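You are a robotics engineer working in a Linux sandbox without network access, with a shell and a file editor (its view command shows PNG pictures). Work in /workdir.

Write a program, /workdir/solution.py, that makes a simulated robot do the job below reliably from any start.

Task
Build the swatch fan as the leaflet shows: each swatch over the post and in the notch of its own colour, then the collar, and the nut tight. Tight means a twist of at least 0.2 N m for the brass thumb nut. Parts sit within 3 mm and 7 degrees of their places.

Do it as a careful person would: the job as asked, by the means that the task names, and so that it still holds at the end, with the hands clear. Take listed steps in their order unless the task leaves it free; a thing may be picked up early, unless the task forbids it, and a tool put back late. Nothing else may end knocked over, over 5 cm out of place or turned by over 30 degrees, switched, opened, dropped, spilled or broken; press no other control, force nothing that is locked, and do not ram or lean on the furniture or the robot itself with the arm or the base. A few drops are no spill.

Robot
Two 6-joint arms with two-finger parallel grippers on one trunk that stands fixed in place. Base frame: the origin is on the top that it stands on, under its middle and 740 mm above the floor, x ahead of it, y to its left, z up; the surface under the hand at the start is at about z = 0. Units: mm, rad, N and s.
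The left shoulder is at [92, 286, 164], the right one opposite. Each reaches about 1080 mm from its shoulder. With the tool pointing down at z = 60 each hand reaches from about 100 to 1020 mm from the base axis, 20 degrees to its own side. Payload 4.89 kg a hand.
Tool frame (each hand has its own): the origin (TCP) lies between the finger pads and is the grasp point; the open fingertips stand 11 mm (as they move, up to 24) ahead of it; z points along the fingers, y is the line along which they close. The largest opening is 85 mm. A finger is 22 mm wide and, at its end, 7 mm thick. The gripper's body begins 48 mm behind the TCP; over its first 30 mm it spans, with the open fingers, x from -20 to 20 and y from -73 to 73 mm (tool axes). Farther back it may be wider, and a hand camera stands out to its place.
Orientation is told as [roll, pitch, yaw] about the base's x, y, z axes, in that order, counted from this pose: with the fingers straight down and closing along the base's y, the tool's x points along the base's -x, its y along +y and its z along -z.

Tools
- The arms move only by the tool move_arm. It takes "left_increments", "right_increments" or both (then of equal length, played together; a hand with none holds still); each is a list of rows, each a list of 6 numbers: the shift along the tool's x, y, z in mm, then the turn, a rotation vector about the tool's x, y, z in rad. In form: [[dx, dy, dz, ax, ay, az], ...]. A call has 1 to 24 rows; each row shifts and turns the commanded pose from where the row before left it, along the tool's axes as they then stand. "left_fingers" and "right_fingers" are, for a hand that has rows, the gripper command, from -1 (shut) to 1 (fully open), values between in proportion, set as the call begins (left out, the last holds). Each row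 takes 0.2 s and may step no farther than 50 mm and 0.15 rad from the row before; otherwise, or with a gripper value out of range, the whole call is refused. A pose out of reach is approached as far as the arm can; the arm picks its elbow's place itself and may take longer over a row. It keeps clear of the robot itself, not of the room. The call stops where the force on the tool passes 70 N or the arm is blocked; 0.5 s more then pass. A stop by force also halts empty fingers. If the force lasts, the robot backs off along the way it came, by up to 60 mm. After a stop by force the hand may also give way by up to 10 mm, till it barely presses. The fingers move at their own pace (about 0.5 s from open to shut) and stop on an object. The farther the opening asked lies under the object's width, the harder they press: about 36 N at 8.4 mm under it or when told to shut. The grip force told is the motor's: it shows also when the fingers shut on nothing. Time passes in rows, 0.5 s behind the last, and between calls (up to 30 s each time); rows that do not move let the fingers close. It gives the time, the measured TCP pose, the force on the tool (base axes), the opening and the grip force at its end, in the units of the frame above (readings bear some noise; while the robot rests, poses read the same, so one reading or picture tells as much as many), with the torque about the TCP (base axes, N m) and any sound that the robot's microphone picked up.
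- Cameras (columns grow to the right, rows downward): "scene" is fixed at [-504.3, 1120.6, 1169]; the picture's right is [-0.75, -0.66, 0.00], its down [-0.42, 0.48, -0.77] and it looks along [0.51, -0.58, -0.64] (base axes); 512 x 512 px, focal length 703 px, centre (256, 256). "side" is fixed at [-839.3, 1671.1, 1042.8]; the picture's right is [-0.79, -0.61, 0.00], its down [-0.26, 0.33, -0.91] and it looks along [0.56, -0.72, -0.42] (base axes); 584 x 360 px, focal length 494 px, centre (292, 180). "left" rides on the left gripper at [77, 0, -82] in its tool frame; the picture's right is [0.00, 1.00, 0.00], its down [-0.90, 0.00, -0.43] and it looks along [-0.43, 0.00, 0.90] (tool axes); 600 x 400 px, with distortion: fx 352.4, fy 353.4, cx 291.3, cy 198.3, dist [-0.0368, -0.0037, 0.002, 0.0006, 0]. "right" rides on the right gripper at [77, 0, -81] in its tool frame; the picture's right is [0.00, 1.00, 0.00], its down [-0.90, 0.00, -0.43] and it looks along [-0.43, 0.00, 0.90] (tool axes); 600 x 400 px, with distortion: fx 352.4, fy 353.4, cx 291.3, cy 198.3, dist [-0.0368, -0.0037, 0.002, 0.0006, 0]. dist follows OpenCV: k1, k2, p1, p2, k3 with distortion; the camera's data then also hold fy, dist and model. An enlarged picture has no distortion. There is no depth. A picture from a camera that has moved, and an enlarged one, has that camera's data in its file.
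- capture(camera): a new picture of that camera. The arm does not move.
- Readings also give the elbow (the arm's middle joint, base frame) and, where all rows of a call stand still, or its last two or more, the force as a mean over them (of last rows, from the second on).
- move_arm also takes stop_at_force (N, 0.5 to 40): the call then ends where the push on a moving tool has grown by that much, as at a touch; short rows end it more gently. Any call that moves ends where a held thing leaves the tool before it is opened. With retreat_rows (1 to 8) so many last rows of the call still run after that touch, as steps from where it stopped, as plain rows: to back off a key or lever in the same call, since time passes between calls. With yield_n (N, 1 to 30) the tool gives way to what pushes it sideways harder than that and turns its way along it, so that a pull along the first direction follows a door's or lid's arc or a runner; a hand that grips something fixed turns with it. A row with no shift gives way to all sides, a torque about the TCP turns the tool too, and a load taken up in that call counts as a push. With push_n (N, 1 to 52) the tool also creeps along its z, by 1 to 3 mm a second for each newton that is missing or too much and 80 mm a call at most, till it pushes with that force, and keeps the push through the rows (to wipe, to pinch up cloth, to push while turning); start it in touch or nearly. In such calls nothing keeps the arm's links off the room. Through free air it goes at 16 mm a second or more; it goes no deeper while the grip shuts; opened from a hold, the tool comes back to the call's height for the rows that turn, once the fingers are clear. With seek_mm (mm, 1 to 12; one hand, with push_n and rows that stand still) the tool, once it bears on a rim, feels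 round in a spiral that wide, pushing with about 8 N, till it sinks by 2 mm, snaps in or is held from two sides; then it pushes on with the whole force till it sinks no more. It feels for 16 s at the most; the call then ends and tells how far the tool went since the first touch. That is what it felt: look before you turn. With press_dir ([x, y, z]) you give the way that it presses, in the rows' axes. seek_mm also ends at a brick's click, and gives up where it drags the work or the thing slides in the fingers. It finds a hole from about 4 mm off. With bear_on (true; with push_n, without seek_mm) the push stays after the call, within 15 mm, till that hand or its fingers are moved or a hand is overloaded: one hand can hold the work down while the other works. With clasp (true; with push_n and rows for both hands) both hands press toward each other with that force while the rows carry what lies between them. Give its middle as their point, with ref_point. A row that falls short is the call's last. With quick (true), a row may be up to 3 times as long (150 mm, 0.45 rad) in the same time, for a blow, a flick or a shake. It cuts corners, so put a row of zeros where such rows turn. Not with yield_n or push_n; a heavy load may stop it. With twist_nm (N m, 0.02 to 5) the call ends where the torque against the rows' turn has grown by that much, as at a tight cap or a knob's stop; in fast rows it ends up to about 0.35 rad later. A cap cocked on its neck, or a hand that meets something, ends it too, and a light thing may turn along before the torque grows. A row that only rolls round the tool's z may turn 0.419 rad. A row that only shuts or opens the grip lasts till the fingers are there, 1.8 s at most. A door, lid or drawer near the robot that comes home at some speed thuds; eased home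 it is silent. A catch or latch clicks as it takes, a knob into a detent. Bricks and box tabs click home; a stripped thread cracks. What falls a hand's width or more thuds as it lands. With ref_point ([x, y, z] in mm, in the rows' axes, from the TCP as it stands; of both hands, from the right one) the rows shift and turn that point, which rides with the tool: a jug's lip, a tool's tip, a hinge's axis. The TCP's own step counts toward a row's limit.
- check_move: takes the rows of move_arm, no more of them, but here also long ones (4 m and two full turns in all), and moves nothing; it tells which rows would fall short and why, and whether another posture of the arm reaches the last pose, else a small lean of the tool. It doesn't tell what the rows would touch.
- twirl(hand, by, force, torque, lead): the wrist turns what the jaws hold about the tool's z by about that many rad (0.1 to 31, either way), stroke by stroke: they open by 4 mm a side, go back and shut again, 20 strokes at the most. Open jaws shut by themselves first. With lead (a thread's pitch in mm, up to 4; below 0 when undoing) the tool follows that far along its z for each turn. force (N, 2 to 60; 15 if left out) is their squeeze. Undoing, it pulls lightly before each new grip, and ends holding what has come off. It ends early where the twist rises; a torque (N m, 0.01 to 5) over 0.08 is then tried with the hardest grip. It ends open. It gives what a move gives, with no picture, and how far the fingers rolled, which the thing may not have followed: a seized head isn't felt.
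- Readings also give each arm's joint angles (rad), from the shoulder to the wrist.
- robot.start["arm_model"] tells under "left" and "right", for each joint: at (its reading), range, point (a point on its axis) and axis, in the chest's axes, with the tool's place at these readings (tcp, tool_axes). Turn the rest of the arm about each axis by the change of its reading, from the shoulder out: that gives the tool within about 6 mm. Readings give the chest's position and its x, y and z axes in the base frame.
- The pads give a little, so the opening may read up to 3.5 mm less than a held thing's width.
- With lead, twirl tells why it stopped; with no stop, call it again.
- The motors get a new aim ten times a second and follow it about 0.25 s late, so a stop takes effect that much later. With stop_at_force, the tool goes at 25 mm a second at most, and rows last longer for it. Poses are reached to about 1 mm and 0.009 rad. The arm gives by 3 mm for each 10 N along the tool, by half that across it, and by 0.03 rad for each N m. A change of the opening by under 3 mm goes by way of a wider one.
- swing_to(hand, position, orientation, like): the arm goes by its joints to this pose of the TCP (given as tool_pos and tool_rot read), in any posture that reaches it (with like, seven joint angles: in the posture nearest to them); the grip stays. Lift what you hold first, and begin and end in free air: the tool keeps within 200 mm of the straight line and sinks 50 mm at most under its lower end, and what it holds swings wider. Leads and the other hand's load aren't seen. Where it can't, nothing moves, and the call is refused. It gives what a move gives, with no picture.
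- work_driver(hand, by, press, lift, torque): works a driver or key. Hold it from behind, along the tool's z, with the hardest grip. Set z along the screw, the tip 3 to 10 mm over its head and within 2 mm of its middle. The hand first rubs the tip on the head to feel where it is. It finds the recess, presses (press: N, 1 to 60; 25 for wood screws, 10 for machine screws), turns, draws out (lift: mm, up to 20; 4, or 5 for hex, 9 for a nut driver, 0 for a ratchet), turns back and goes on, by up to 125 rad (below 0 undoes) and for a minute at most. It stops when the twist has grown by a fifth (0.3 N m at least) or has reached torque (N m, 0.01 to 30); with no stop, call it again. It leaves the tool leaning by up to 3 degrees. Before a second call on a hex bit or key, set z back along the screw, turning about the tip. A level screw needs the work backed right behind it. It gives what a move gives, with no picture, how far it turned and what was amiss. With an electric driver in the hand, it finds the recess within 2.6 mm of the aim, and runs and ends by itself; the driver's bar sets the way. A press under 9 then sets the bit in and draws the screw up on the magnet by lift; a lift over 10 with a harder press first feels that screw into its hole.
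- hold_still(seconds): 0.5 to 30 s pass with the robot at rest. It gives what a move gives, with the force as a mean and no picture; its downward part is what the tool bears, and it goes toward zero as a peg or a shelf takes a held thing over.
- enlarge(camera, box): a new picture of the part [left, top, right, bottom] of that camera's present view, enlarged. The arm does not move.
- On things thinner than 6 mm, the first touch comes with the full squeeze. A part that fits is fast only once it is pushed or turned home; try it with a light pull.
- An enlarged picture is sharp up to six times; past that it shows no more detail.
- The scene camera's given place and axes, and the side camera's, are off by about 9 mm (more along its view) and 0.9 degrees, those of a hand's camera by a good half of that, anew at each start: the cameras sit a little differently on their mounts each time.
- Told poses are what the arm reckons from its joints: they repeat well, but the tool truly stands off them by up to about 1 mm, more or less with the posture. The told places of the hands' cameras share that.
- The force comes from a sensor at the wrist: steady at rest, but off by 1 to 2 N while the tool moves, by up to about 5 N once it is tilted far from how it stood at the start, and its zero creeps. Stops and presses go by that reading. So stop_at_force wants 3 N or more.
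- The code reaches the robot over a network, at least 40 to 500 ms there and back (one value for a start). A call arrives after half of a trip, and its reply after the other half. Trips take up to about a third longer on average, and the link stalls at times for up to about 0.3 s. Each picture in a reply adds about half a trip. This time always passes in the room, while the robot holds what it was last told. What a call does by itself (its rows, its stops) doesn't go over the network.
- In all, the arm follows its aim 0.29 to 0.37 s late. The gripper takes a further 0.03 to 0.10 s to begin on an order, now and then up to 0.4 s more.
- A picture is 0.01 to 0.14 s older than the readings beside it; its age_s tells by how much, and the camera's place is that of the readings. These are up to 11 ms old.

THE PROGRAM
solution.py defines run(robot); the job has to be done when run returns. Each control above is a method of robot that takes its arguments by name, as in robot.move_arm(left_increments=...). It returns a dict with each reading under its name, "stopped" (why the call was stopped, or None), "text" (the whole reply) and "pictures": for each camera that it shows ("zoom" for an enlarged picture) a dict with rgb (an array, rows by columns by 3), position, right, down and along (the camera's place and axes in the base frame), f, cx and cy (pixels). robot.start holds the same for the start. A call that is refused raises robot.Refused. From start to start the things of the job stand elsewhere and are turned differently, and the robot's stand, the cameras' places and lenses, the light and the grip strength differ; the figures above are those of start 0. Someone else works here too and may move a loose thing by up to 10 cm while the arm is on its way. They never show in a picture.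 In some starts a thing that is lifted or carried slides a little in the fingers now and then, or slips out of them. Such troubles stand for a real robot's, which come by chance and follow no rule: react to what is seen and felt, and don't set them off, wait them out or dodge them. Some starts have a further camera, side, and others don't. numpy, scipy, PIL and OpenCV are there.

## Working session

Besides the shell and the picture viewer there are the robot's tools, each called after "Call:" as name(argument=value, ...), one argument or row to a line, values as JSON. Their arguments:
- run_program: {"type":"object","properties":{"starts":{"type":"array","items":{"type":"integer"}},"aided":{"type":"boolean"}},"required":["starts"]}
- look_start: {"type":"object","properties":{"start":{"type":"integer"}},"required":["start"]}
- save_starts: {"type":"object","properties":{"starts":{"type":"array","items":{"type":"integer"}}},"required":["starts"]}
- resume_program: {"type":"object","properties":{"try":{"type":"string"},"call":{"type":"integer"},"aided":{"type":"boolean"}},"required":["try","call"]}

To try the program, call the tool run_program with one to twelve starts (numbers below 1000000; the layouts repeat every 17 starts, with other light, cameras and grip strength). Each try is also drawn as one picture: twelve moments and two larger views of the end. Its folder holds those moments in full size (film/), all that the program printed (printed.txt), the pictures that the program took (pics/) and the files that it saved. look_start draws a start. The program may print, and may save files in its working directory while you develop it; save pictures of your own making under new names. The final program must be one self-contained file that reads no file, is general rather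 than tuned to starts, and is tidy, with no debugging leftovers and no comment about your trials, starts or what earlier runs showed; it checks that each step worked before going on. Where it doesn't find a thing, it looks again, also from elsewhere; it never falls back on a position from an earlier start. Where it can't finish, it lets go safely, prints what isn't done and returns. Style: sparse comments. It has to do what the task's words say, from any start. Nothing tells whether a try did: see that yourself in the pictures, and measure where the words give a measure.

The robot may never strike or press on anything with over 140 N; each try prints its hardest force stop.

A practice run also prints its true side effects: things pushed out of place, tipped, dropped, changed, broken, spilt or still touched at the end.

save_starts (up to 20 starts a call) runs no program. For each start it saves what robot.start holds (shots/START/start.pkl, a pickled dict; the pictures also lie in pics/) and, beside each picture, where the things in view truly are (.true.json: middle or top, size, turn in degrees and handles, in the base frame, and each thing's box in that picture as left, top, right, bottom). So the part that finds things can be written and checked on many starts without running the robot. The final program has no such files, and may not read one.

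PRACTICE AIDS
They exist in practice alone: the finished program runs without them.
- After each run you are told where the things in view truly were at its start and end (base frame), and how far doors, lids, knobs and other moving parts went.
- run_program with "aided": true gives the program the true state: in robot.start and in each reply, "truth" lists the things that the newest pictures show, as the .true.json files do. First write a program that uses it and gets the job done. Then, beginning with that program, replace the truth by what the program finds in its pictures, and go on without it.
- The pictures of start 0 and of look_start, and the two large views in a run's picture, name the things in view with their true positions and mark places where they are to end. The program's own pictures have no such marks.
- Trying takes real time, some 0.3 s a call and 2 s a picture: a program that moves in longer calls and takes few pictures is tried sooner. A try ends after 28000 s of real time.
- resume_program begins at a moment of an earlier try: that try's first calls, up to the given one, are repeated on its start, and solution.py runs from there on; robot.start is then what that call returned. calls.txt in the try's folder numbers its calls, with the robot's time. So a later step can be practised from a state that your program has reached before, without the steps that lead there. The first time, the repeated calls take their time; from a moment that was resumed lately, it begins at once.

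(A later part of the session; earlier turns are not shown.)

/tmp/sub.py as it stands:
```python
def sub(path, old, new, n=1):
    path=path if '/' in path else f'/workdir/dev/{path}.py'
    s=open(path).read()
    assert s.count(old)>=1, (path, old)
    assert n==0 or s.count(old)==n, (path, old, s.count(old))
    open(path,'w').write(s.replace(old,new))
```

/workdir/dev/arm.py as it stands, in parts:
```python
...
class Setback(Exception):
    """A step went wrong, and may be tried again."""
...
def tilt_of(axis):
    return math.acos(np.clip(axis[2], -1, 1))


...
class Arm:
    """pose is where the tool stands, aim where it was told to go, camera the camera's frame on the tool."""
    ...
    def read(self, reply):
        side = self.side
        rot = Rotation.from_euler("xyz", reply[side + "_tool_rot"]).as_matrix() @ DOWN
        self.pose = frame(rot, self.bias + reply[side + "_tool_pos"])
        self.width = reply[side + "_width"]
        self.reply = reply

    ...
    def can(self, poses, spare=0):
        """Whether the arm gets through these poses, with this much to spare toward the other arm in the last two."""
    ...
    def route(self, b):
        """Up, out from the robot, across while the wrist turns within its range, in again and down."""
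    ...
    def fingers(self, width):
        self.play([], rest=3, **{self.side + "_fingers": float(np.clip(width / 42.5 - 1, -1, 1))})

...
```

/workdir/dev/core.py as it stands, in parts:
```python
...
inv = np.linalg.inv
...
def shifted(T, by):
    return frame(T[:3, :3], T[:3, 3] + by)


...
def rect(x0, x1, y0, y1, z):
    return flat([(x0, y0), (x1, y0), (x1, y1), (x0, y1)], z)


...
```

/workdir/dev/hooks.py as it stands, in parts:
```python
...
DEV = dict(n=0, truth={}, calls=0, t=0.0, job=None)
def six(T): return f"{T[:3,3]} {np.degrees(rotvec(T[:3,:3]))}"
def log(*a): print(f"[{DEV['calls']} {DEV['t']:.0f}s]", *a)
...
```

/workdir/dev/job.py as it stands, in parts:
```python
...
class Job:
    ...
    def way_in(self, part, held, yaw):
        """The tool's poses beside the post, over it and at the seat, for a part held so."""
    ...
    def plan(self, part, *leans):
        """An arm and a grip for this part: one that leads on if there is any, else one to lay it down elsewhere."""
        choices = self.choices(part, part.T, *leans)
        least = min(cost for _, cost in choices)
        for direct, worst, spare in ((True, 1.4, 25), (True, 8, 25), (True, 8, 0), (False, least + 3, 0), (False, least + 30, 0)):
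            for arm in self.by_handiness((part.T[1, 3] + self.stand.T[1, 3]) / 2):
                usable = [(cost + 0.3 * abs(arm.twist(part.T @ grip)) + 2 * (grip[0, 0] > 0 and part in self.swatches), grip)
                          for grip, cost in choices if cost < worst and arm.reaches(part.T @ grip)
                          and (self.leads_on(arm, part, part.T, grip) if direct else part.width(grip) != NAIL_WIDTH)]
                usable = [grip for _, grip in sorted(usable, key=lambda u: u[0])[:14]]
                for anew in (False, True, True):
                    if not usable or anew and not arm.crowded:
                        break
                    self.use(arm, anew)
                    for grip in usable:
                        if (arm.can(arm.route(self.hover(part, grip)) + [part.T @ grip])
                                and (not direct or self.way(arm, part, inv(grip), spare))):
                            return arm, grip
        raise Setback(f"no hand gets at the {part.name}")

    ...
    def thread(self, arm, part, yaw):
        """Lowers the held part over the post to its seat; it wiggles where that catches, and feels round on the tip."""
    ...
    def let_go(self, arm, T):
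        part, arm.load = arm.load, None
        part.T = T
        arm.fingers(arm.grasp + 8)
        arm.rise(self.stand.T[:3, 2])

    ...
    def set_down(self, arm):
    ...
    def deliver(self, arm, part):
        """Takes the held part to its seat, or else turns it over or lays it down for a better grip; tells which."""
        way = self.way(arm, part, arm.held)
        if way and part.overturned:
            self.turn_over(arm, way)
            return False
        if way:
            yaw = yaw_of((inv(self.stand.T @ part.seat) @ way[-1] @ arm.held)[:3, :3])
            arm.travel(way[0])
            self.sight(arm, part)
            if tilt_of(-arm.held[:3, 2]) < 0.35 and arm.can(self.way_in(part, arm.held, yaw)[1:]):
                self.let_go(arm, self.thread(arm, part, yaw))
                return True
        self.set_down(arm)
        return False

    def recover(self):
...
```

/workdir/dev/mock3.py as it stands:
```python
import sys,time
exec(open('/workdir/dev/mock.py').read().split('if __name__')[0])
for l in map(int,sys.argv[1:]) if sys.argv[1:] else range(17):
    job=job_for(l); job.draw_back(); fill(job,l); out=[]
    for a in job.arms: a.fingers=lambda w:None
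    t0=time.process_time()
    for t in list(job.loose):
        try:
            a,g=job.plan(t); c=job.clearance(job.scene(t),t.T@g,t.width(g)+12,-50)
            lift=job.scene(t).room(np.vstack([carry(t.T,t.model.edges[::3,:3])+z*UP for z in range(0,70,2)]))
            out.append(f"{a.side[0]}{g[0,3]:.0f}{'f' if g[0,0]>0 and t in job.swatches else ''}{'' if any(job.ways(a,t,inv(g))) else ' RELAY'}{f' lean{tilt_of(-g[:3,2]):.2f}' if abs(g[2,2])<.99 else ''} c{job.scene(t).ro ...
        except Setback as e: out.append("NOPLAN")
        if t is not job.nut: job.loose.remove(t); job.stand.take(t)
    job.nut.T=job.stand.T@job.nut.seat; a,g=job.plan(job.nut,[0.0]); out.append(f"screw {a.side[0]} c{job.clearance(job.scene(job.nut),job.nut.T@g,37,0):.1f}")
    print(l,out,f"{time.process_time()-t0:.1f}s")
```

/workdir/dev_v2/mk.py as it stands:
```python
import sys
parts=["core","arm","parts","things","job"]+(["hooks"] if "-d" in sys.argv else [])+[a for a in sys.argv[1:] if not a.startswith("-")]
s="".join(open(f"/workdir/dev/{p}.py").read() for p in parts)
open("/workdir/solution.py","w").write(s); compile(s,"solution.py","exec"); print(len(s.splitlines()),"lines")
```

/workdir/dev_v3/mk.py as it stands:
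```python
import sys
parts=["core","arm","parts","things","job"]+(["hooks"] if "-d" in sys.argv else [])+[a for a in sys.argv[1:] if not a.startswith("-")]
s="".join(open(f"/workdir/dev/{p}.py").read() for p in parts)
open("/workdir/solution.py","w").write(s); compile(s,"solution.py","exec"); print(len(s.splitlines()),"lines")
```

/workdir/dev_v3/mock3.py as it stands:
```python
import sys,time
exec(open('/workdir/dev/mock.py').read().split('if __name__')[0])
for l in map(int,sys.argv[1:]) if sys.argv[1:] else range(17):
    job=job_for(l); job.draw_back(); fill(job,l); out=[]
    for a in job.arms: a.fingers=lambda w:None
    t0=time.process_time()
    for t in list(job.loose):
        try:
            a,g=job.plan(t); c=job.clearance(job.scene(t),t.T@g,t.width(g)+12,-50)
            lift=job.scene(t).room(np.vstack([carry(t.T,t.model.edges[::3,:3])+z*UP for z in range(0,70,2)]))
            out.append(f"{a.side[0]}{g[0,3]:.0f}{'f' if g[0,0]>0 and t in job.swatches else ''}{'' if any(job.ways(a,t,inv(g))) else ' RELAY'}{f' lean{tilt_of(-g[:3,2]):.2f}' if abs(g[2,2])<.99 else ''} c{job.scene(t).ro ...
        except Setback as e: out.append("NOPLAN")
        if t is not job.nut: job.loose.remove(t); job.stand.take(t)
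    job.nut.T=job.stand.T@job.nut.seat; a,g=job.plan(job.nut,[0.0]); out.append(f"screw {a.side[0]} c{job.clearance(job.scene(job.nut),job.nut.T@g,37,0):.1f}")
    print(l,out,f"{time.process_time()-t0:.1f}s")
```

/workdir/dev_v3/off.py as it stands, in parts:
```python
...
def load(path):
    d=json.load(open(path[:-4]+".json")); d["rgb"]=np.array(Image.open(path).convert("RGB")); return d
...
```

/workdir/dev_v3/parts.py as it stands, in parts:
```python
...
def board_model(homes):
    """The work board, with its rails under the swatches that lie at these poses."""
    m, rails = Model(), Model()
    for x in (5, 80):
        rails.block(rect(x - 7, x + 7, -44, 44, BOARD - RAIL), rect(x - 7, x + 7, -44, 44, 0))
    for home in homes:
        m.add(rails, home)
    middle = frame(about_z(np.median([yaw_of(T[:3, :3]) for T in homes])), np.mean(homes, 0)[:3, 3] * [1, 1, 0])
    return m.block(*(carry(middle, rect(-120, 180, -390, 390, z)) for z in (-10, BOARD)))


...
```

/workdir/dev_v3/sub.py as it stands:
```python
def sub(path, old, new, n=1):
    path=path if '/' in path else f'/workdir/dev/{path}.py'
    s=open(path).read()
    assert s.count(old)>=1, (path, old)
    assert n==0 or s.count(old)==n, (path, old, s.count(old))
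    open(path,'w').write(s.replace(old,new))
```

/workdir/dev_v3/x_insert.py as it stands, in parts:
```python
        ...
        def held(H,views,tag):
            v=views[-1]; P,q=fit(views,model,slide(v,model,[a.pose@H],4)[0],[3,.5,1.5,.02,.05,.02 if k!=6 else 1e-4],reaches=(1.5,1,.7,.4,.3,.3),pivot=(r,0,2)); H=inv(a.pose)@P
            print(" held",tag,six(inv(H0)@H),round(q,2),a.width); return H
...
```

Call:
run_program(
  starts=[83,84,75,82],
  aided=true,
)

```text
start 83: the program ran to its end; ended at 1446 s after 960 calls; force stops 0; side effects: none; picture: runs/048_start83/film.png
truly, at the start (base frame, mm): swatch stand middle [154.0, -112.0, 40.0], turned 9.0 degrees; red swatch middle [344.0, -232.0, 18.0], turned -90.0 degrees; orange swatch middle [344.0, 208.0, 18.0], turned -90.0 degrees; yellow swatch middle [344.0, -352.0, 18.0], turned -90.0 degrees; green swatch middle [343.0, 268.0, 18.0], turned -90.0 degrees; blue swatch middle [344.0, -292.0, 18.0], turned -90.0 degrees; purple swatch middle [344.0, 148.0, 18.0], turned -90.0 degrees; steel collar middle [363.0, 344.0, 10.0], turned -60.0 degrees; brass thumb nut middle [242.0, -363.0, 13.0], turned 71.0 degrees; swatch fan leaflet middle [579.0, -46.0, 133.0], turned -89.0 degrees; grey work board middle [313.0, -42.0, 8.0], turned -90.0 degrees
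truly, at the end (base frame, mm): swatch stand middle [156.0, -112.0, 40.0], turned 6.0 degrees; red swatch middle [110.0, -114.0, 24.0], turned 56.0 degrees; orange swatch middle [125.0, -98.0, 30.0], turned 35.0 degrees; yellow swatch middle [143.0, -89.0, 36.0], turned 16.0 degrees; green swatch middle [164.0, -87.0, 42.0], turned -5.0 degrees; blue swatch middle [184.0, -92.0, 48.0], turned -25.0 degrees; purple swatch middle [201.0, -105.0, 54.0], turned -45.0 degrees; steel collar middle [158.0, -148.0, 58.0], turned -145.0 degrees; brass thumb nut middle [158.0, -148.0, 68.0], turned 74.0 degrees; folded purple t-shirt middle [222.0, 758.0, 29.0], turned -89.0 degrees
[958] The fan is built, and the nut bore 0.27 N m.

start 84: the program ran to its end; ended at 1349 s after 550 calls; force stops 0; side effects: none; picture: runs/048_start84/film.png
truly, at the start (base frame, mm): swatch stand middle [365.0, -69.0, 40.0], turned -179.0 degrees; red swatch middle [405.0, -273.0, 18.0], turned -90.0 degrees; orange swatch middle [403.0, 167.0, 18.0], turned -90.0 degrees; yellow swatch middle [405.0, -393.0, 18.0], turned -90.0 degrees; green swatch middle [402.0, 227.0, 18.0], turned -90.0 degrees; blue swatch middle [405.0, -333.0, 18.0], turned -90.0 degrees; purple swatch middle [403.0, 107.0, 18.0], turned -90.0 degrees; steel collar middle [409.0, 327.0, 4.0], turned 14.0 degrees; brass thumb nut middle [174.0, -41.0, 7.0], turned -172.0 degrees; swatch fan leaflet middle [638.0, -65.0, 133.0], turned -91.0 degrees; grey work board middle [373.0, -83.0, 8.0], turned -90.0 degrees
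truly, at the end (base frame, mm): swatch stand middle [366.0, -66.0, 40.0], turned -180.0 degrees; red swatch middle [413.0, -68.0, 27.0], turned -130.0 degrees; orange swatch middle [396.0, -82.0, 32.0], turned -150.0 degrees; yellow swatch middle [377.0, -89.0, 37.0], turned -170.0 degrees; green swatch middle [356.0, -89.0, 42.0], turned 170.0 degrees; blue swatch middle [336.0, -82.0, 47.0], turned 150.0 degrees; purple swatch middle [319.0, -68.0, 52.0], turned 129.0 degrees; steel collar middle [366.0, -29.0, 58.0], turned -99.0 degrees; brass thumb nut middle [366.0, -29.0, 68.0], turned -174.0 degrees
[292] Trying again: the fingers met something beside the collar.
[318] Trying again: the fingers met something beside the collar.
[548] The fan is built, and the nut bore 0.25 N m.

start 75: the program ran to its end; ended at 1271 s after 589 calls; force stops 0; side effects: none; picture: runs/048_start75/film.png
truly, at the start (base frame, mm): swatch stand middle [109.0, 187.0, 37.0], turned -74.0 degrees; red swatch middle [362.0, -60.0, 18.0], turned -90.0 degrees; orange swatch middle [360.0, 380.0, 18.0], turned -90.0 degrees; yellow swatch middle [362.0, -180.0, 18.0], turned -90.0 degrees; green swatch middle [360.0, 440.0, 18.0], turned -90.0 degrees; blue swatch middle [362.0, -120.0, 18.0], turned -90.0 degrees; purple swatch middle [361.0, 320.0, 18.0], turned -90.0 degrees; steel collar middle [281.0, 504.0, 10.0], turned 83.0 degrees; brass thumb nut middle [211.0, -121.0, 13.0], turned -29.0 degrees; swatch fan leaflet middle [619.0, 119.0, 133.0], turned -90.0 degrees; grey work board middle [330.0, 130.0, 8.0], turned -90.0 degrees
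truly, at the end (base frame, mm): swatch stand middle [105.0, 188.0, 34.0], turned -77.0 degrees; red swatch middle [97.0, 235.0, 21.0], turned -27.0 degrees; orange swatch middle [114.0, 221.0, 26.0], turned -47.0 degrees; yellow swatch middle [125.0, 203.0, 31.0], turned -68.0 degrees; green swatch middle [130.0, 183.0, 36.0], turned -87.0 degrees; blue swatch middle [127.0, 162.0, 41.0], turned -108.0 degrees; purple swatch middle [118.0, 143.0, 46.0], turned -127.0 degrees; steel collar middle [69.0, 180.0, 52.0], turned -24.0 degrees; brass thumb nut middle [69.0, 180.0, 62.0], turned -33.0 degrees; swatch fan leaflet middle [619.0, 119.0, 133.0], turned -90.0 degrees
[442] Trying again: the nut is no longer where it was.
[586] The fan is built, and the nut bore 0.27 N m.

start 82: the program ran to its end; ended at 1323 s after 679 calls; force stops 0; side effects: none; picture: runs/048_start82/film.png
truly, at the start (base frame, mm): swatch stand middle [85.0, 205.0, 38.0], turned -113.0 degrees; red swatch middle [301.0, -154.0, 18.0], turned -90.0 degrees; orange swatch middle [304.0, 286.0, 18.0], turned -90.0 degrees; yellow swatch middle [300.0, -274.0, 18.0], turned -90.0 degrees; green swatch middle [305.0, 346.0, 18.0], turned -90.0 degrees; blue swatch middle [301.0, -214.0, 18.0], turned -90.0 degrees; purple swatch middle [304.0, 226.0, 18.0], turned -90.0 degrees; steel collar middle [104.0, -31.0, 4.0], turned -65.0 degrees; brass thumb nut middle [337.0, -47.0, 13.0], turned -54.0 degrees; swatch fan leaflet middle [543.0, 6.0, 133.0], turned -91.0 degrees; grey work board middle [272.0, 37.0, 8.0], turned -90.0 degrees
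truly, at the end (base frame, mm): swatch stand middle [81.0, 205.0, 38.0], turned -114.0 degrees; red swatch middle [103.0, 247.0, 26.0], turned -64.0 degrees; orange swatch middle [109.0, 227.0, 31.0], turned -84.0 degrees; yellow swatch middle [107.0, 205.0, 36.0], turned -104.0 degrees; green swatch middle [98.0, 186.0, 41.0], turned -124.0 degrees; blue swatch middle [83.0, 171.0, 45.0], turned -144.0 degrees; purple swatch middle [63.0, 161.0, 49.0], turned -164.0 degrees; steel collar middle [47.0, 220.0, 53.0], turned 58.0 degrees; brass thumb nut middle [46.0, 220.0, 64.0], turned -165.0 degrees; swatch fan leaflet middle [543.0, 6.0, 133.0], turned -91.0 degrees
[381] Trying again: the fingers met something beside the collar.
[676] The fan is built, and the nut bore 0.30 N m.
```

```bash
cd /workdir; grep -A45 "===== collar" runs/048_start84/log.txt | cut -c1-200; echo; grep -A40 "===== collar" runs/048_start82/log.txt | cut -c1-200; echo; grep "plan \|SHORT\|STOP\|set down\|laid" runs/048_start83/log.txt | cut -c1-200; grep -c check_move runs/048_start83/calls.txt
```

```text
[275 657s] ===== collar
[281 675s] #45 match collar x1 q=0.84 [408.38 327.7   -0.22] [ 0.59  0.71 -0.01] err [-0.57  0.66 -0.23]  cpu 0.2
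[284 682s] #46 match collar x2 q=0.91 [408.54 327.72  -0.72] [ 0.49  0.36 -0.01] err [-0.43  0.69 -0.72]  cpu 0.2
[286 682s] plan collar left [ 0.    0.   25.23] [  0.   0. -60.] twist -1.16 cpu 0.9
[290 694s] #47 approach collar q=0.95 moved [-0.16  0.07  0.15] [-0.27 -0.17  0.  ]
[292 697s]    not arrived left (np.float64(3.8077573806992557), np.float64(0.009850368851255694)) stopped in row 6 (left hand): the force on the tool changed by as much as was asked; the commanded pos
Trying again: the fingers met something beside the collar.
[298 710s] #48 match stand x1 q=0.56 [365.38 -31.14   6.18] [ -0.02   0.18 -88.59] err [1.36 0.31 0.11]  cpu 0.9
[301 717s] #49 match stand x2 q=0.58 [365.03 -31.23   6.49] [  0.1    0.2  -88.62] err [0.95 0.17 0.36]  cpu 0.6
[307 730s] #50 match collar x1 q=0.81 [408.7  327.62  -1.17] [ 0.29  0.04 -0.01] err [-0.3   0.6  -1.17]  cpu 0.2
[310 737s] #51 match collar x2 q=0.82 [408.67 327.52  -0.96] [ 0.31  0.13 -0.01] err [-0.32  0.5  -0.96]  cpu 0.2
[312 737s] plan collar left [ 0.    0.   25.23] [ 0.  0. 60.] twist 0.93 cpu 1.1
[316 749s] #52 approach collar q=0.99 moved [-0.41  0.02  0.33] [-0.09 -0.08 -0.  ]
[318 752s]    not arrived left (np.float64(4.3006143679793984), np.float64(0.005738464327563987)) stopped in row 5 (left hand): the force on the tool changed by as much as was asked; the commanded pos
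Trying again: the fingers met something beside the collar.
[324 764s] #53 match stand x1 q=0.57 [364.94 -31.42   6.68] [  0.04   0.19 -88.66] err [0.86 0.   0.59]  cpu 0.7
[327 771s] #54 match stand x2 q=0.58 [364.72 -31.37   6.54] [  0.07   0.16 -88.66] err [0.61 0.05 0.44]  cpu 1.2
[333 785s] #55 match collar x1 q=0.79 [408.64 327.53  -1.06] [ 0.23  0.11 -0.01] err [-0.35  0.51 -1.06]  cpu 0.2
[336 791s] #56 match collar x2 q=0.80 [408.48 327.44  -0.6 ] [ 0.18  0.29 -0.01] err [-0.49  0.43 -0.6 ]  cpu 0.1
[338 791s] plan collar left [ 0.    0.   25.23] [ 0.  0. 90.] twist 1.45 cpu 0.7
[342 804s] #57 approach collar q=0.99 moved [ 0.15 -0.04 -0.26] [ 0.02 -0.09 -0.  ]
[346 812s]    holding 20.5 grip N 26.7
[351 819s] #58 sight collar q=0.74 moved [0.66 0.04 0.08] [-0.43 -0.32  0.  ]
[351 819s] #59 sight stand q=0.55 moved [-0.27 -0.62 -0.6 ] [0.02 0.01 0.07]
[351 819s]    sight stand fit q=0.56 [364.33 -31.07   6.03] [  0.38   0.   -88.67]
[351 819s]    sight stand fit q=0.65 [364.17 -31.25   5.94] [  0.1    0.16 -88.59]
[355 834s]    down [-0.34  0.13  2.52] stop
[357 842s]    down [-0.45 -0.01 -0.48] free
[363 850s] #60 match collar x1 q=0.83 [364.57 -31.    53.66] [   0.18   -0.86 -118.59] err [-0.47  1.03 -0.34]  cpu 0.2
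[366 856s] #61 match collar x2 q=0.81 [364.59 -30.98  53.47] [   0.64    0.26 -118.59] err [-0.43  0.99 -0.53]  cpu 0.2
[366 856s]    inspect stand fit q=0.49 [364.14 -31.09   5.66] [  0.1    0.09 -88.58]
[366 856s] sits collar True [-0.19  0.46 -0.2 ] [  0.25   0.41 -30.01]
[366 856s] ===== nut
[369 861s] #62 match nut x1 q=0.96 [173.55 -40.52   0.07] [ 0.3   0.31 -7.04] err [-0.42  0.45 -0.43]  cpu 1.9
[373 871s] #63 match nut x2 q=0.98 [173.54 -40.14  -0.39] [ 0.1  -0.56 -7.09] err [-0.52  0.85 -0.89]  cpu 0.4
[375 871s] plan nut left [ 0.   0.  26.6] [  0.   0. -60.] twist -0.12 cpu 1.3
[378 880s] #64 approach nut q=1.00 moved [-0.03  0.31 -0.01] [0.03 0.2  0.19]
[382 889s]    holding 24.0 grip N 26.6
[386 893s] #65 sight nut q=0.76 moved [-0.78  1.03  0.18] [-0.26  0.94 -6.18]
[386 893s] #66 sight stand q=0.58 moved [-0.01 -0.06 -0.11] [ 0.01  0.   -0.12]
[386 893s]    sight stand fit q=0.57 [364.12 -31.07   5.6 ] [  0.18   0.04 -88.71]
[386 893s]    sight stand fit q=0.67 [364.25 -30.91   5.56] [  0.1    0.09 -88.7 ]
[389 903s]    down [-0.23 -0.52  0.01] stop
[395 911s] #67 match nut x1 q=0.98 [364.39 -30.55  68.49] [-0.29 -0.64 28.54] err [-0.69  1.46  0.99]  cpu 0.3
[398 918s] #68 match nut x2 q=0.99 [364.54 -30.87  67.85] [ 0.33 -0.59 28.47] err [-0.52  1.07  0.35]  cpu 0.3
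[398 918s]    inspect stand fit q=0.42 [365.07 -30.67   5.14] [  0.07   0.09 -89.08]

[368 719s] ===== collar
[371 728s] #45 match collar x1 q=0.93 [104.31 -30.27   0.04] [ 0.27 -0.08 -0.  ] err [0.3  0.71 0.04]  cpu 0.2
[375 737s] #46 match collar x2 q=0.95 [103.97 -30.18  -0.35] [ 0.01 -0.12 -0.  ] err [-0.04  0.82 -0.35]  cpu 0.3
[376 737s] plan collar left [ 5.29  3.05 27.6 ] [ -37.26   -9.99 -145.94] twist -1.74 cpu 1.0
[379 745s] #47 approach collar q=0.90 moved [ 0.    0.16 -0.07] [ 0.07  0.11 -0.  ]
[381 749s]    not arrived left (np.float64(4.341962891760168), np.float64(0.005007363635365448)) stopped in row 5 (left hand): the force on the tool changed by as much as was asked; the commanded pose
Trying again: the fingers met something beside the collar.
[386 758s] #48 match stand x1 q=0.57 [ 53.17 220.67   0.95] [  0.69  -3.21 -23.07] err [-0.24  1.34 -1.21]  cpu 0.8
[390 768s] #49 match stand x2 q=0.54 [ 53.58 220.47   1.51] [  0.72  -3.24 -23.18] err [ 0.12  1.07 -0.63]  cpu 6.8
[394 782s] #50 match collar x1 q=0.94 [104.66 -30.47  -0.  ] [ 0.26 -0.62 -0.  ] err [ 0.62  0.51 -0.  ]  cpu 0.2
[398 790s] #51 match collar x2 q=0.95 [104.17 -30.33  -0.22] [-0.02 -0.28 -0.01] err [ 0.15  0.68 -0.22]  cpu 0.3
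[399 790s] plan collar left [ 6.1 -0.  27.6] [ 44.53  -0.   174.4 ] twist -2.20 cpu 0.9
[403 800s] #52 approach collar q=0.93 moved [-0.15  0.45 -0.27] [ 0.11  0.19 -0.  ]
[407 808s]    holding 20.4 grip N 41.3
[407 808s] set down collar [ 8.12 -0.18 27.29] [-174.11    0.01   44.69]
[411 820s]    down [209.67  97.23 -57.03] stop
[413 824s]    laid at [284.74 227.28   5.78] [  -0.52    0.01 -149.44] cpu 0.3
[417 829s] #53 match collar x1 q=0.94 [285.29 227.25   5.49] [   0.29    0.6  -149.44] err [ 0.28  1.21 -0.51]  cpu 0.2
[420 834s] #54 match collar x2 q=0.93 [285.07 227.31   6.1 ] [   0.11    0.32 -149.44] err [0.07 1.29 0.1 ]  cpu 0.3
[425 834s] plan collar left [ 0.    0.   25.23] [  0.   0. 120.] twist -0.27 cpu 1.1
[429 846s] #55 approach collar q=0.99 moved [ 0.79 -0.28 -0.55] [0.17 0.   0.  ]
[433 854s]    holding 21.8 grip N 42.0
[441 860s] #56 sight collar q=0.80 moved [-0.31  0.18 -0.16] [ 0.31 -0.36  0.  ]
[441 860s] #57 sight stand q=0.60 moved [-0.22 -0.09 -0.16] [-0.    0.   -0.11]
[441 860s]    sight stand fit q=0.60 [ 53.34 220.5    1.39] [  0.73  -3.19 -23.3 ]
[441 860s]    sight stand fit q=0.67 [ 53.57 220.33   1.35] [  0.72  -3.23 -23.29]
[446 876s]    down [-0.05 -0.55 -0.67] free
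[452 884s] #58 match collar x1 q=0.86 [ 50.66 220.71  48.67] [ -2.76  -1.   126.67] err [-0.5   1.73 -0.34]  cpu 0.2
[456 894s] #59 match collar x2 q=0.84 [ 51.02 220.43  49.36] [ -3.67  -1.9  126.66] err [-0.21  1.43  0.35]  cpu 0.2
[456 894s]    inspect stand fit q=0.37 [ 53.49 220.28   1.59] [  0.73  -3.23 -23.33]
[456 894s] sits collar True [ 0.17  0.3  -0.17] [ -0.08  -0.02 150.04]
[456 894s] ===== nut
[460 901s] #60 match nut x1 q=0.97 [337.25 -46.11   6.36] [ 0.52  0.17 -9.17] err [ 0.26  0.83 -0.14]  cpu 2.3
[463 909s] #61 match nut x2 q=0.97 [336.84 -46.06   5.93] [ 0.19 -0.11 -9.21] err [-0.18  0.92 -0.57]  cpu 0.2
[468 909s] plan nut left [ 0.   0.  26.6] [  0.   0. -30.] twist 0.10 cpu 0.7
[471 915s] #62 approach nut q=1.00 moved [-0.6   0.14  0.29] [-0.12  0.07 -0.02]
[475 923s]    holding 24.8 grip N 41.2
[482 929s] #63 sight nut q=0.86 moved [-0.28 -0.57 -0.6 ] [-0.14  0.44 -0.16]
[482 929s] #64 sight stand q=0.57 moved [-0.44  0.34 -0.23] [-0.01 -0.01 -0.07]
[482 929s]    sight stand fit q=0.57 [ 53.22 220.55   1.1 ] [  0.5   -3.29 -23.34]
[482 929s]    sight stand fit q=0.77 [ 53.65 220.7    1.37] [  0.72  -3.23 -23.41]

[65 142s] plan red swatch right [30.   0.  22.9] [0. 0. 0.] twist -0.19 cpu 0.5
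[106 253s] plan orange swatch left [30.   0.  22.9] [0. 0. 0.] twist 0.28 cpu 0.7
[149 370s] plan yellow swatch right [30.   0.  22.9] [0. 0. 0.] twist 0.27 cpu 0.8
[197 488s] plan green swatch left [30.   0.  22.9] [0. 0. 0.] twist 0.07 cpu 0.8
[235 585s] plan blue swatch right [30.   0.  22.9] [0. 0. 0.] twist 0.04 cpu 0.4
[294 718s] plan purple swatch right [30.   0.  22.9] [0. 0. 0.] twist -0.93 cpu 1.2
[661 940s] plan collar left [ 0.    0.   25.23] [0. 0. 0.] twist -0.19 cpu 9.2
[850 1099s] plan nut right [ 3.12  0.   28.58] [ 0.   14.32  0.  ] twist 0.30 cpu 4.7
[878 1154s] plan nut right [ 0.   0.  26.6] [0. 0. 0.] twist -0.19 cpu 0.3
[890 1225s] plan nut right [ 0.   0.  26.6] [  0.   0. 150.] twist -0.01 cpu 0.3
[902 1296s] plan nut right [ 0.   0.  26.6] [  0.   0. -60.] twist 0.05 cpu 0.3
[909 1348s] STOP twirl the twist at the wrist rose to the torque asked for
[914 1350s] plan nut right [ 0.   0.  26.6] [  0.   0. -60.] twist -0.29 cpu 0.3
600
```

```bash
cd /workdir; for f in runs/039*/log.txt runs/04[568]*/log.txt; do echo "== $f"; grep -A9 "slipped" $f | grep "swatch x2\|collar x2\|nut x2\|slipped" | cut -c1-170 | head -12; grep "turn over\|set down" $f | cut -c1-120| head -5; done
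```

```text
== runs/039_start34/log.txt
== runs/039_start36/log.txt
== runs/039_start41/log.txt
[186 460s] set down orange swatch [-31.12  -0.15  19.28] [179.69   0.17  10.06]
== runs/039_start48/log.txt
[349 721s] set down collar [ 7.76  0.03 27.31] [-174.41    0.19   43.97]
[510 984s] set down nut [ 0.09 -0.22 28.51] [  -0.14 -171.53   -2.86]
== runs/045_start206/log.txt
Trying again: the yellow swatch slipped out of the fingers.
[382 874s] #64 match yellow swatch x2 q=0.76 [ 320.05 -711.08    2.14] [ -2.6    1.6  159.64] err [ 0.8   0.17 -5.99]  cpu 0.5
Trying again: the purple swatch slipped out of the fingers.
[684 1623s] #121 match purple swatch x2 q=0.87 [ 331.67 -775.01   -4.09] [ -4.77   2.57 -85.14] err [-0.93  2.31 -8.81]  cpu 2.0
[392 894s] set down yellow swatch [32.46 -0.09 11.98] [  -0.23 -151.46   -0.08]
[714 1682s] set down purple swatch [33.49  0.07 12.66] [   0.55 -151.42   -0.4 ]
== runs/045_start51/log.txt
[382 798s] set down nut [13.26  0.05 25.45] [-150.22  -40.5    63.64]
== runs/045_start52/log.txt
== runs/045_start55/log.txt
== runs/045_start56/log.txt
Trying again: the red swatch slipped out of the fingers.
[65 137s] #9 match red swatch x2 q=0.70 [ 319.46 -147.9     5.82] [-0.06  0.75 49.36] err [ 1.22 -0.6  -0.9 ]  cpu 5.5
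[319 807s] set down purple swatch [29.91 -0.   19.25] [  -0.43 -170.62    0.05]
[374 938s] set down purple swatch [30.29  0.05 20.75] [  -0.38 -173.66    0.33]
[522 1307s] set down purple swatch [30.23 -0.05 19.62] [   0.51 -173.25    0.38]
[580 1448s] set down purple swatch [29.75  0.08 22.92] [  -0.39 -179.34    0.33]
[693 1716s] set down purple swatch [30.95 -0.06 20.07] [   0.45 -174.81    0.25]
== runs/045_start57/log.txt
== runs/046_start59/log.txt
== runs/046_start60/log.txt
Trying again: the orange swatch slipped out of the fingers.
[125 278s] #16 match orange swatch x2 q=0.85 [342.21 157.57  15.62] [-0.62  0.83 -0.83] err [ 0.24  0.72 -0.26]  cpu 0.5
== runs/046_start61/log.txt
Trying again: the nut slipped out of the fingers.
[378 766s] #59 match nut x2 q=0.69 [ 180.63 -198.49   13.69] [-87.1  -23.94  13.56] err [ 0.99 -0.56  1.68]  cpu 3.2
[386 783s] set down nut [-0.08 -1.07 24.21] [108.22 -96.27 -43.52]
== runs/046_start62/log.txt
== runs/046_start64/log.txt
[385 750s] set down nut [-13.21   0.1   25.08] [ -0.38 134.27  -0.27]
== runs/046_start66/log.txt
Trying again: the red swatch slipped out of the fingers.
[90 176s] #9 match red swatch x2 q=0.78 [ 266.43 -149.18   10.22] [ 34.16 -12.66 129.33] err [-1.48  1.31 -3.68]  cpu 0.4
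Trying again: the purple swatch slipped out of the fingers.
[319 726s] #49 match purple swatch x2 q=0.83 [278.1  148.04  14.73] [-0.25  0.9  -0.04] err [-1.87  0.   -1.23]  cpu 0.3
[356 779s] set down purple swatch [29.8   0.06 21.08] [   0.38 -174.08    0.3 ]
== runs/046_start67/log.txt
[535 1259s] set down collar [-0.17 -0.52 24.86] [-82.44 139.93  -7.51]
== runs/046_start73/log.txt
== runs/048_start75/log.txt
== runs/048_start82/log.txt
[407 808s] set down collar [ 8.12 -0.18 27.29] [-174.11    0.01   44.69]
== runs/048_start83/log.txt
== runs/048_start84/log.txt
```

```bash
cd /workdir; cat dev/x_rescue.py; ls runs | sed -n 1,200p | tr '\n' ' '; for f in runs/03[5678]*/log.txt; do echo "== $f"; grep "Trying\|turn over\|set down\|laid\|sits\|OVERT" $f | cut -c1-150 | head -24; done
```

```text
def run(robot):
    import builtins
    out, real = open("log.txt", "w"), builtins.print
    def quiet(*a, **k):
        real(*a, **k, file=out); out.flush()
        if not str(a[0]).startswith("["): real(f"[{DEV['calls']}]", *a, **k)
    globals()["print"] = quiet
    robot = Spy(robot); job = Job(robot); keep = []
    def pack(v): return {k: x for k, x in v.__dict__.items() if k not in ("smooth", "tints", "cover")} | {"solids": v.cover.solids}
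    def record(part):
        y = part.T[1, 3]; views = job.look_over(y + 70) + job.look_over(y - 40, True)
        key = {"collar": "steel collar", "nut": "brass thumb nut"}[part.name]; log("TRUTH", DEV["truth"][key])
        keep.append((part.name, dict(DEV["truth"]), {t.name: t.T for t in job.known()}, [pack(v) for v in views])); pickle.dump(keep, open("wide.pkl", "wb"))
    def relay(part):
        job.pick(part); job.set_down(job.active); job.locate(part)
        key = {"collar": "steel collar", "nut": "brass thumb nut"}[part.name]; log("TRUTH", DEV["truth"][key], f"tilt seen {math.degrees(tilt_of(part.T[:3, 2])):.0f}")
    job.draw_back(); job.explore(); job.locate(job.stand)
    red, nut, collar = job.swatches[0], job.nut, job.collar
    def one():
        job.locate(red); red.overturned = True
        for _ in range(3):
            job.pick(red); nail = job.active.grasp == NAIL_WIDTH; job.deliver(job.active, red); job.locate(red); log("TRUTH", DEV["truth"]["red swatch"])
            if nail: break
            red.overturned = True
        job.mount(red); job.loose.remove(red); job.stand.take(red)
    def two():
        job.locate(nut); flip = nudged(np.eye(4), nut.pivot, spin=(math.pi, 0, 0))
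        nut.model, nut.T, nut.depths = Model().add(nut_model(), flip), nut.T @ flip, nut.depths[::-1]
        relay(nut); record(nut); relay(nut); record(nut)
        nut.model, nut.T, nut.depths = nut_model(), nut.T @ flip, nut.depths[::-1]
        relay(nut); relay(nut)
    def three():
        job.locate(collar); flip = nudged(np.eye(4), collar.pivot, spin=(math.pi / 2, 0, 0))
        collar.model, collar.T, collar.depths = Model().add(washer_model(8), flip), collar.T @ inv(flip), (8.0, 2.5)
        job.pick(collar); job.set_down(job.active)
        collar.model, collar.T, collar.depths = washer_model(8), collar.T @ flip, (2.5, 8.0)
        record(collar); job.locate(collar); relay(collar)
    for step in (one, two, three):
        try: step()
        except Setback as e:
            log("SETBACK", e); job.active.rise(UP)
            if job.active.load: job.let_go(job.active, job.active.pose @ job.active.held)
002_start5 003_start5 004_start5 005_start0 006_start10 006_start13 007_start5 008_start1 008_start5 008_start8 009_start1 009_start12 009_start5 009_start8 010_start11 010_start6 011_start11 012_start11 013_start11 013_start8 014_start8 015_start11 016_start11 017_start11 018_start5 019_start12 020_start12 021_start17 021_start18 021_start19 021_start20 021_start21 021_start22 021_start23 021_start24 021_start25 022_start26 022_start27 022_start28 022_start29 022_start30 022_start31 022_start32 022_start33 023_start1 024_start12 025_start12 026_start12 027_start12 028_start12 029_start0 029_start11 029_start14 029_start7 030_start12 030_start14 030_start7 031_start12 031_start14 031_start7 032_start11 032_start12 032_start3 032_start5 033_start12 033_start14 033_start2 033_start3 034_start12 034_start3 035_start12 035_start2 036_start12 036_start2 037_start12 038_start12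 038_start3 039_start34 039_start36 039_start41 039_start48 041_start41 042_start41 043_start48 044_start41 045_start206 045_start51 045_start52 045_start55 045_start56 045_start57 046_start59 046_start60 046_start61 046_start62 046_start64 046_start66 046_start67 046_start73 047_start66 048_start75 048_start82 048_start83 048_start84 == runs/035_start12/log.txt
== runs/035_start2/log.txt
== runs/036_start12/log.txt
[49 79s] set down red swatch [29.83  0.17 22.33] [   0.46 -179.93   -0.01]
[55 94s]    laid at [ 361.12 -214.1    16.05] [  -0.06   -0.17 -178.71] cpu 0.2
[112 144s] set down red swatch [29.6   0.81 23.38] [ -0.56 180.     0.19]
[117 154s]    laid at [ 361.88 -213.37   14.86] [   0.18   -0.17 -178.43] cpu 0.2
[174 204s] set down red swatch [29.99  0.64 23.46] [  0.19 179.94  -0.28]
[179 213s]    laid at [ 361.14 -214.04   15.21] [  -0.01    0.35 -178.75] cpu 0.2
[220 288s] sits red swatch True [-0.32  0.35  0.13] [-0.    1.06  0.07]
[234 313s] set down nut [-0.69  0.32 12.55] [ 35.62 -35.99 -84.83]
[240 327s]    laid at [ 318.56 -215.67   22.23] [-56.51  96.35 -85.16] cpu 0.1
== runs/036_start2/log.txt
[70 131s] turn over right [ 377.47 -880.24  128.79] [ -1.51 -80.06  -2.28] [ 269.44 -875.7    44.92] [ -0.36 -17.19  -2.69]
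[80 155s] #6 match red swatch x1 q=0.77 [ 382.04 -881.54   15.99] [ -0.04   0.01 176.94] err [ 1.12 -1.28  2.96] OVERTURNED cpu 0.5
[83 161s] #7 match red swatch x2 q=0.81 [ 381.31 -881.3    16.66] [ -1.    -0.76 176.98] err [ 0.36 -1.11  2.99] OVERTURNED cpu 0.3
[86 164s] #8 match red swatch x1 q=0.87 [ 380.86 -881.44   15.79] [ -1.1   -0.59 177.03] err [-0.09 -1.3   2.05] OVERTURNED cpu 0.1
[89 170s] #9 match red swatch x2 q=0.81 [ 381.15 -881.08   16.58] [ -1.     0.47 176.88] err [ 0.21 -0.75  2.89] OVERTURNED cpu 0.2
[99 185s] turn over right [ 378.19 -880.59  132.88] [ -1.08 -57.3   -2.11] [ 267.32 -875.93   43.99] [ -0.22 -17.19  -2.35]
[139 269s] sits red swatch True [-0.14 -0.68  0.35] [-0.18  0.92  0.02]
[154 298s] set down nut [ 0.16  0.28 12.9 ] [-59.11 -15.41 139.6 ]
[159 309s]    laid at [ 341.54 -879.15   21.7 ] [111.53  -3.05  84.18] cpu 0.1
== runs/038_start12/log.txt
[49 82s] set down red swatch [30.42 -0.51 22.27] [ -0.62 179.97   0.08]
[55 97s]    laid at [ 362.83 -214.43   14.82] [   0.23    0.09 -178.87] cpu 0.2
[127 149s] set down red swatch [29.16  0.39 23.28] [   0.41 -179.99   -0.2 ]
[132 159s]    laid at [360.34 -84.07   7.26] [   0.37    0.03 -178.96] cpu 0.2
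[163 210s] set down nut [ 0.99 -0.25 13.12] [ 70.45   0.14 165.61]
[169 224s]    laid at [ 318.77 -214.65   22.67] [ 43.35  77.23 -47.35] cpu 0.1
[196 266s] set down nut [ 1.12 -0.33 23.23] [  -8.44 -135.36    3.42]
[201 278s]    laid at [ 317.22 -134.67   12.6 ] [0.93 7.07 1.11] cpu 0.1
[228 320s] set down nut [-2.47  0.24 14.85] [  58.84  -15.73 -139.38]
[233 332s]    laid at [ 316.39 -191.3    21.41] [-117.15   65.13 -118.42] cpu 0.1
[250 361s] set down nut [ 1.09  0.4  23.46] [147.23 -48.99 -59.76]
[255 373s]    laid at [ 318.27 -215.43   13.45] [   0.2    -0.25 -178.69] cpu 0.1
[289 431s] set down collar [-1.71 -0.08 24.5 ] [ 89.86 -89.72 -53.5 ]
[295 445s]    laid at [ 317.57 -134.86   14.39] [-19.26  18.67 -87.59] cpu 0.1
[324 491s] set down collar [ 0.47 -0.19 25.44] [-46.45 173.9    0.06]
[329 500s]    laid at [ 316.02 -151.63    6.37] [-0.13 -0.07  1.89] cpu 0.1
== runs/038_start3/log.txt
[68 105s] set down red swatch [30.55 -0.45 24.04] [ -0.32 179.69  -0.31]
[74 121s]    laid at [ 412.08 -159.55   15.13] [  0.47  -0.5  178.56] cpu 0.3
[95 161s] turn over left [ 403.57 -159.44  131.97] [ -0.58 -56.87  -0.91] [ 292.42 -156.81   44.57] [ -0.01 -17.19  -1.08]
[107 193s] #9 match red swatch x1 q=0.86 [ 409.78 -159.24   15.25] [ -0.1   -0.16 179.01] err [0.79 0.81 2.18] OVERTURNED cpu 0.2
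[110 199s] #10 match red swatch x2 q=0.87 [ 409.55 -159.62   15.48] [ -1.16  -0.84 178.92] err [0.53 0.5  1.7 ] OVERTURNED cpu 0.2
[113 202s] #11 match red swatch x1 q=0.82 [ 409.58 -159.88   15.63] [ -1.15  -1.08 178.94] err [0.56 0.21 1.86] OVERTURNED cpu 0.2
[116 208s] #12 match red swatch x2 q=0.83 [ 409.6  -159.62   15.62] [ -0.97  -2.15 178.95] err [0.58 0.41 1.97] OVERTURNED cpu 0.3
[131 235s] turn over left [ 404.81 -159.22  131.47] [ -1.07 -68.6   -1.05] [ 296.01 -156.64   45.16] [ -0.37 -17.19  -1.12]
Trying again: the post is no longer where it was.
[189 355s] sits red swatch True [ 0.41 -0.26  0.25] [ 0.17  1.23 -0.27]
[204 384s] set down nut [-1.44 -0.12 12.96] [ 23.55 -41.61 -56.58]
[211 399s]    laid at [ 368.73 -160.36   22.97] [-48.46  88.34 -45.31] cpu 0.1
[239 447s] set down nut [ 4.67  0.29 21.95] [  -7.94 -118.67    4.56]
[244 458s]    laid at [370.45 -78.55  11.92] [-2.63 24.04 28.42] cpu 0.1
```

```bash
cd /workdir; cat > /tmp/e5.py <<'EOF'
exec(open('dev/sub.py').read())
sub('parts', "rect(-120, 180, -390, 390, z)", "rect(-123, 183, -393, 393, z)")
sub('job', '''        least = min(cost for _, cost in choices)
        for direct, worst, spare in ((True, 1.4, 25), (True, 8, 25), (True, 8, 0), (False, least + 3, 0), (False, least + 30, 0)):
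''', '''        least = min(cost for _, cost in choices)
        rounds = [(True, 1.4, 25), (True, 1.4, 0), (True, 8, 0), (False, least + 3, 0), (False, least + 30, 0)]
        for direct, worst, spare in rounds[part not in self.swatches:]:
''')
sub('job', '''            if tilt_of(-arm.held[:3, 2]) < 0.35 and arm.can(self.way_in(part, arm.held, yaw)[1:]):
                self.let_go(arm, self.thread(arm, part, yaw))
                return True
        self.set_down(arm)
        return False
''', '''            if tilt_of(-arm.held[:3, 2]) < 0.3 and arm.can(self.way_in(part, arm.held, yaw)[1:]):
                self.let_go(arm, self.thread(arm, part, yaw))
                return True
        else:
            self.set_down(arm)
        return False
''')
EOF
python3 /tmp/e5.py; grep -n -A20 "def deliver" dev/job.py; python3 dev/mock3.py 0 4 13 14 16 6 | cut -c1-250
```

```text
395:    def deliver(self, arm, part):
396-        """Takes the held part to its seat, or else turns it over or lays it down for a better grip; tells which."""
397-        way = self.way(arm, part, arm.held)
398-        if way and part.overturned:
399-            self.turn_over(arm, way)
400-            return False
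401-        if way:
402-            yaw = yaw_of((inv(self.stand.T @ part.seat) @ way[-1] @ arm.held)[:3, :3])
403-            arm.travel(way[0])
404-            self.sight(arm, part)
405-            if tilt_of(-arm.held[:3, 2]) < 0.3 and arm.can(self.way_in(part, arm.held, yaw)[1:]):
406-                self.let_go(arm, self.thread(arm, part, yaw))
407-                return True
408-        else:
409-            self.set_down(arm)
410-        return False
411-
412-    def recover(self):
413-        self.active.rise(self.stand.T[:3, 2])
414-        self.locate(self.stand)
415-
0 ['r30 c26 L38', 'l30 c26 L38', 'r30 c26 L38', 'l30 c54 L97', 'r30 c87 L101', 'l30 c25 L44', 'l0 c44 L79', 'l0 c122 L128', 'screw l c10.6'] 6.8s
4 ['r30 c26 L38', 'r30 c26 L32', 'r30 c26 L38', 'l30 c54 L54', 'r30 c97 L99', 'r30 c38 L63', 'r0 c71 L106', 'r0 c28 L64', 'screw r c10.6'] 6.0s
13 ['r30 c25 L38', 'r30 c26 L38', 'r30 c26 L38', 'l30 c54 L97', 'r30 c87 L123', 'r30 c46 L60', 'r0 c49 L58', 'r0 c106 L109', 'screw r c10.6'] 7.6s
14 ['r30 c26 L38', 'l30 c25 L38', 'l30 c25 L38', 'l30 c54 L85', 'l30 c98 L145', 'l30 c62 L47', 'l6 RELAY lean0.50 c45 L111', 'l0 c144 L225', 'screw l c10.6'] 7.5s
16 ['r30 c26 L38', 'l30 c26 L38', 'r30 c26 L38', 'l30 c54 L82', 'r30 c97 L151', 'r30f c50 L54', 'l0 c190 L198', 'l0 c54 L76', 'screw l c10.6'] 6.3s
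6 ['r30 c26 L38', 'l30 c26 L38', 'r30 c26 L38', 'l30 c38 L39', 'r30 c98 L147', 'l30 c56 L48', 'l0 c138 L181', 'l0 c42 L45', 'screw l c10.6'] 6.3s
```

```bash
cd /workdir; sed -i 's/if tilt_of(-arm.held\[:3, 2\]) < 0.3 and arm.can/if tilt_of(-arm.held[:3, 2]) < 0.35 and arm.can/' dev/job.py; cat > dev/x_stress.py <<'EOF'


# ---- practice only: the hand lets its load go on the way to the post, to exercise the recovery ----
STRESS = dict(rng=None, todo=None)
_travel = Arm.travel
def travel_(s, T):
    job = DEV["job"]
    if STRESS["rng"] is None:
        STRESS["rng"] = np.random.default_rng(int(abs(s.robot.start["left_tool_pos"][0]) * 10))
        STRESS["todo"] = set(STRESS["rng"].choice([t.name for t in job.swatches[1:]], 3, replace=False)) | {"collar", "nut"}
    if s.load and s.load.name in STRESS["todo"] and traceback.extract_stack()[-2].name == "deliver":
        rng, part = STRESS["rng"], s.load
        STRESS["todo"].discard(part.name)
        a = rng.uniform(0, 2 * math.pi); d = rng.uniform(0, 60)
        P = shifted(T, [d * math.cos(a), d * math.sin(a), rng.uniform(0, 8)])
        _travel(s, P if s.can(s.route(P)) else T)
        s.load = None
        s.fingers(s.grasp + 8); s.fingers(0)
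        part.T = s.pose @ s.held; log("DROPPED", part.name, "at", six(inv(job.stand.T) @ part.T)); part.T[2, 3] = 20
        raise Setback(f"the {part.name} slipped out of the fingers")
    _travel(s, T)
Arm.travel = travel_
EOF
python3 dev/mk.py -d x_stress
```

```text
1778 lines
```

Call:
run_program(
  starts=[69,80],
  aided=true,
)

```text
start 69: the program ran to its end; ended at 1616 s after 692 calls; force stops 0; side effects: none; picture: runs/049_start69/film.png
truly, at the start (base frame, mm): swatch stand middle [404.0, -21.0, 40.0], turned 105.0 degrees; red swatch middle [374.0, -218.0, 18.0], turned -90.0 degrees; orange swatch middle [371.0, 222.0, 18.0], turned -90.0 degrees; yellow swatch middle [375.0, -338.0, 18.0], turned -90.0 degrees; green swatch middle [371.0, 282.0, 18.0], turned -90.0 degrees; blue swatch middle [375.0, -278.0, 18.0], turned -90.0 degrees; purple swatch middle [372.0, 162.0, 18.0], turned -90.0 degrees; steel collar middle [214.0, 26.0, 10.0], turned -146.0 degrees; brass thumb nut middle [207.0, -40.0, 13.0], turned 61.0 degrees; grey work board middle [342.0, -29.0, 8.0], turned -90.0 degrees; swatch fan leaflet middle [629.0, 39.0, 133.0], turned -89.0 degrees
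truly, at the end (base frame, mm): swatch stand middle [405.0, -18.0, 40.0], turned 105.0 degrees; red swatch middle [414.0, -64.0, 27.0], turned 155.0 degrees; orange swatch middle [397.0, -52.0, 32.0], turned 135.0 degrees; yellow swatch middle [385.0, -35.0, 37.0], turned 115.0 degrees; green swatch middle [379.0, -14.0, 42.0], turned 95.0 degrees; blue swatch middle [382.0, 7.0, 47.0], turned 75.0 degrees; purple swatch middle [390.0, 27.0, 52.0], turned 54.0 degrees; steel collar middle [440.0, -9.0, 58.0], turned -172.0 degrees; brass thumb nut middle [440.0, -9.0, 68.0], turned 144.0 degrees
[143] Trying again: the yellow swatch slipped out of the fingers.
[277] Trying again: the blue swatch slipped out of the fingers.
[368] Trying again: the purple swatch slipped out of the fingers.
[431] Trying again: the collar slipped out of the fingers.
[455] Trying again: the collar slipped out of the fingers.
[517] Trying again: the nut slipped out of the fingers.
[535] Trying again: the nut is no longer where it was.
[555] Trying again: the nut is no longer where it was.
[690] The fan is built, and the nut bore 0.29 N m.

start 80: the program ran to its end; ended at 1448 s after 641 calls; force stops 0; side effects: none; picture: runs/049_start80/film.png
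truly, at the start (base frame, mm): swatch stand middle [297.0, 10.0, 40.0], turned 30.0 degrees; red swatch middle [337.0, -214.0, 18.0], turned -88.0 degrees; orange swatch middle [322.0, 226.0, 18.0], turned -88.0 degrees; yellow swatch middle [341.0, -334.0, 18.0], turned -88.0 degrees; green swatch middle [320.0, 286.0, 18.0], turned -88.0 degrees; blue swatch middle [339.0, -274.0, 18.0], turned -88.0 degrees; purple swatch middle [324.0, 166.0, 18.0], turned -88.0 degrees; steel collar middle [154.0, 181.0, 10.0], turned 140.0 degrees; brass thumb nut middle [393.0, -173.0, 13.0], turned -13.0 degrees; swatch fan leaflet middle [593.0, -76.0, 133.0], turned -91.0 degrees; grey work board middle [299.0, -25.0, 8.0], turned -88.0 degrees
truly, at the end (base frame, mm): swatch stand middle [297.0, 9.0, 40.0], turned 28.0 degrees; red swatch middle [254.0, -11.0, 27.0], turned 78.0 degrees; orange swatch middle [262.0, 9.0, 32.0], turned 58.0 degrees; yellow swatch middle [277.0, 24.0, 37.0], turned 38.0 degrees; green swatch middle [295.0, 34.0, 42.0], turned 18.0 degrees; blue swatch middle [317.0, 37.0, 47.0], turned -3.0 degrees; purple swatch middle [337.0, 32.0, 52.0], turned -22.0 degrees; steel collar middle [314.0, -24.0, 58.0], turned 150.0 degrees; brass thumb nut middle [314.0, -24.0, 68.0], turned -20.0 degrees; folded purple t-shirt middle [222.0, 758.0, 29.0], turned -89.0 degrees; folded purple t-shirt middle [229.0, 761.0, 9.0], turned -91.0 degrees
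[73] Trying again: the red swatch slipped out of the fingers.
[152] Trying again: the yellow swatch slipped out of the fingers.
[221] Trying again: the green swatch slipped out of the fingers.
[343] Trying again: the purple swatch slipped out of the fingers.
[371] Trying again: the purple swatch slipped out of the fingers.
[435] Trying again: the collar slipped out of the fingers.
[500] Trying again: the nut slipped out of the fingers.
[639] The fan is built, and the nut bore 0.26 N m.
```

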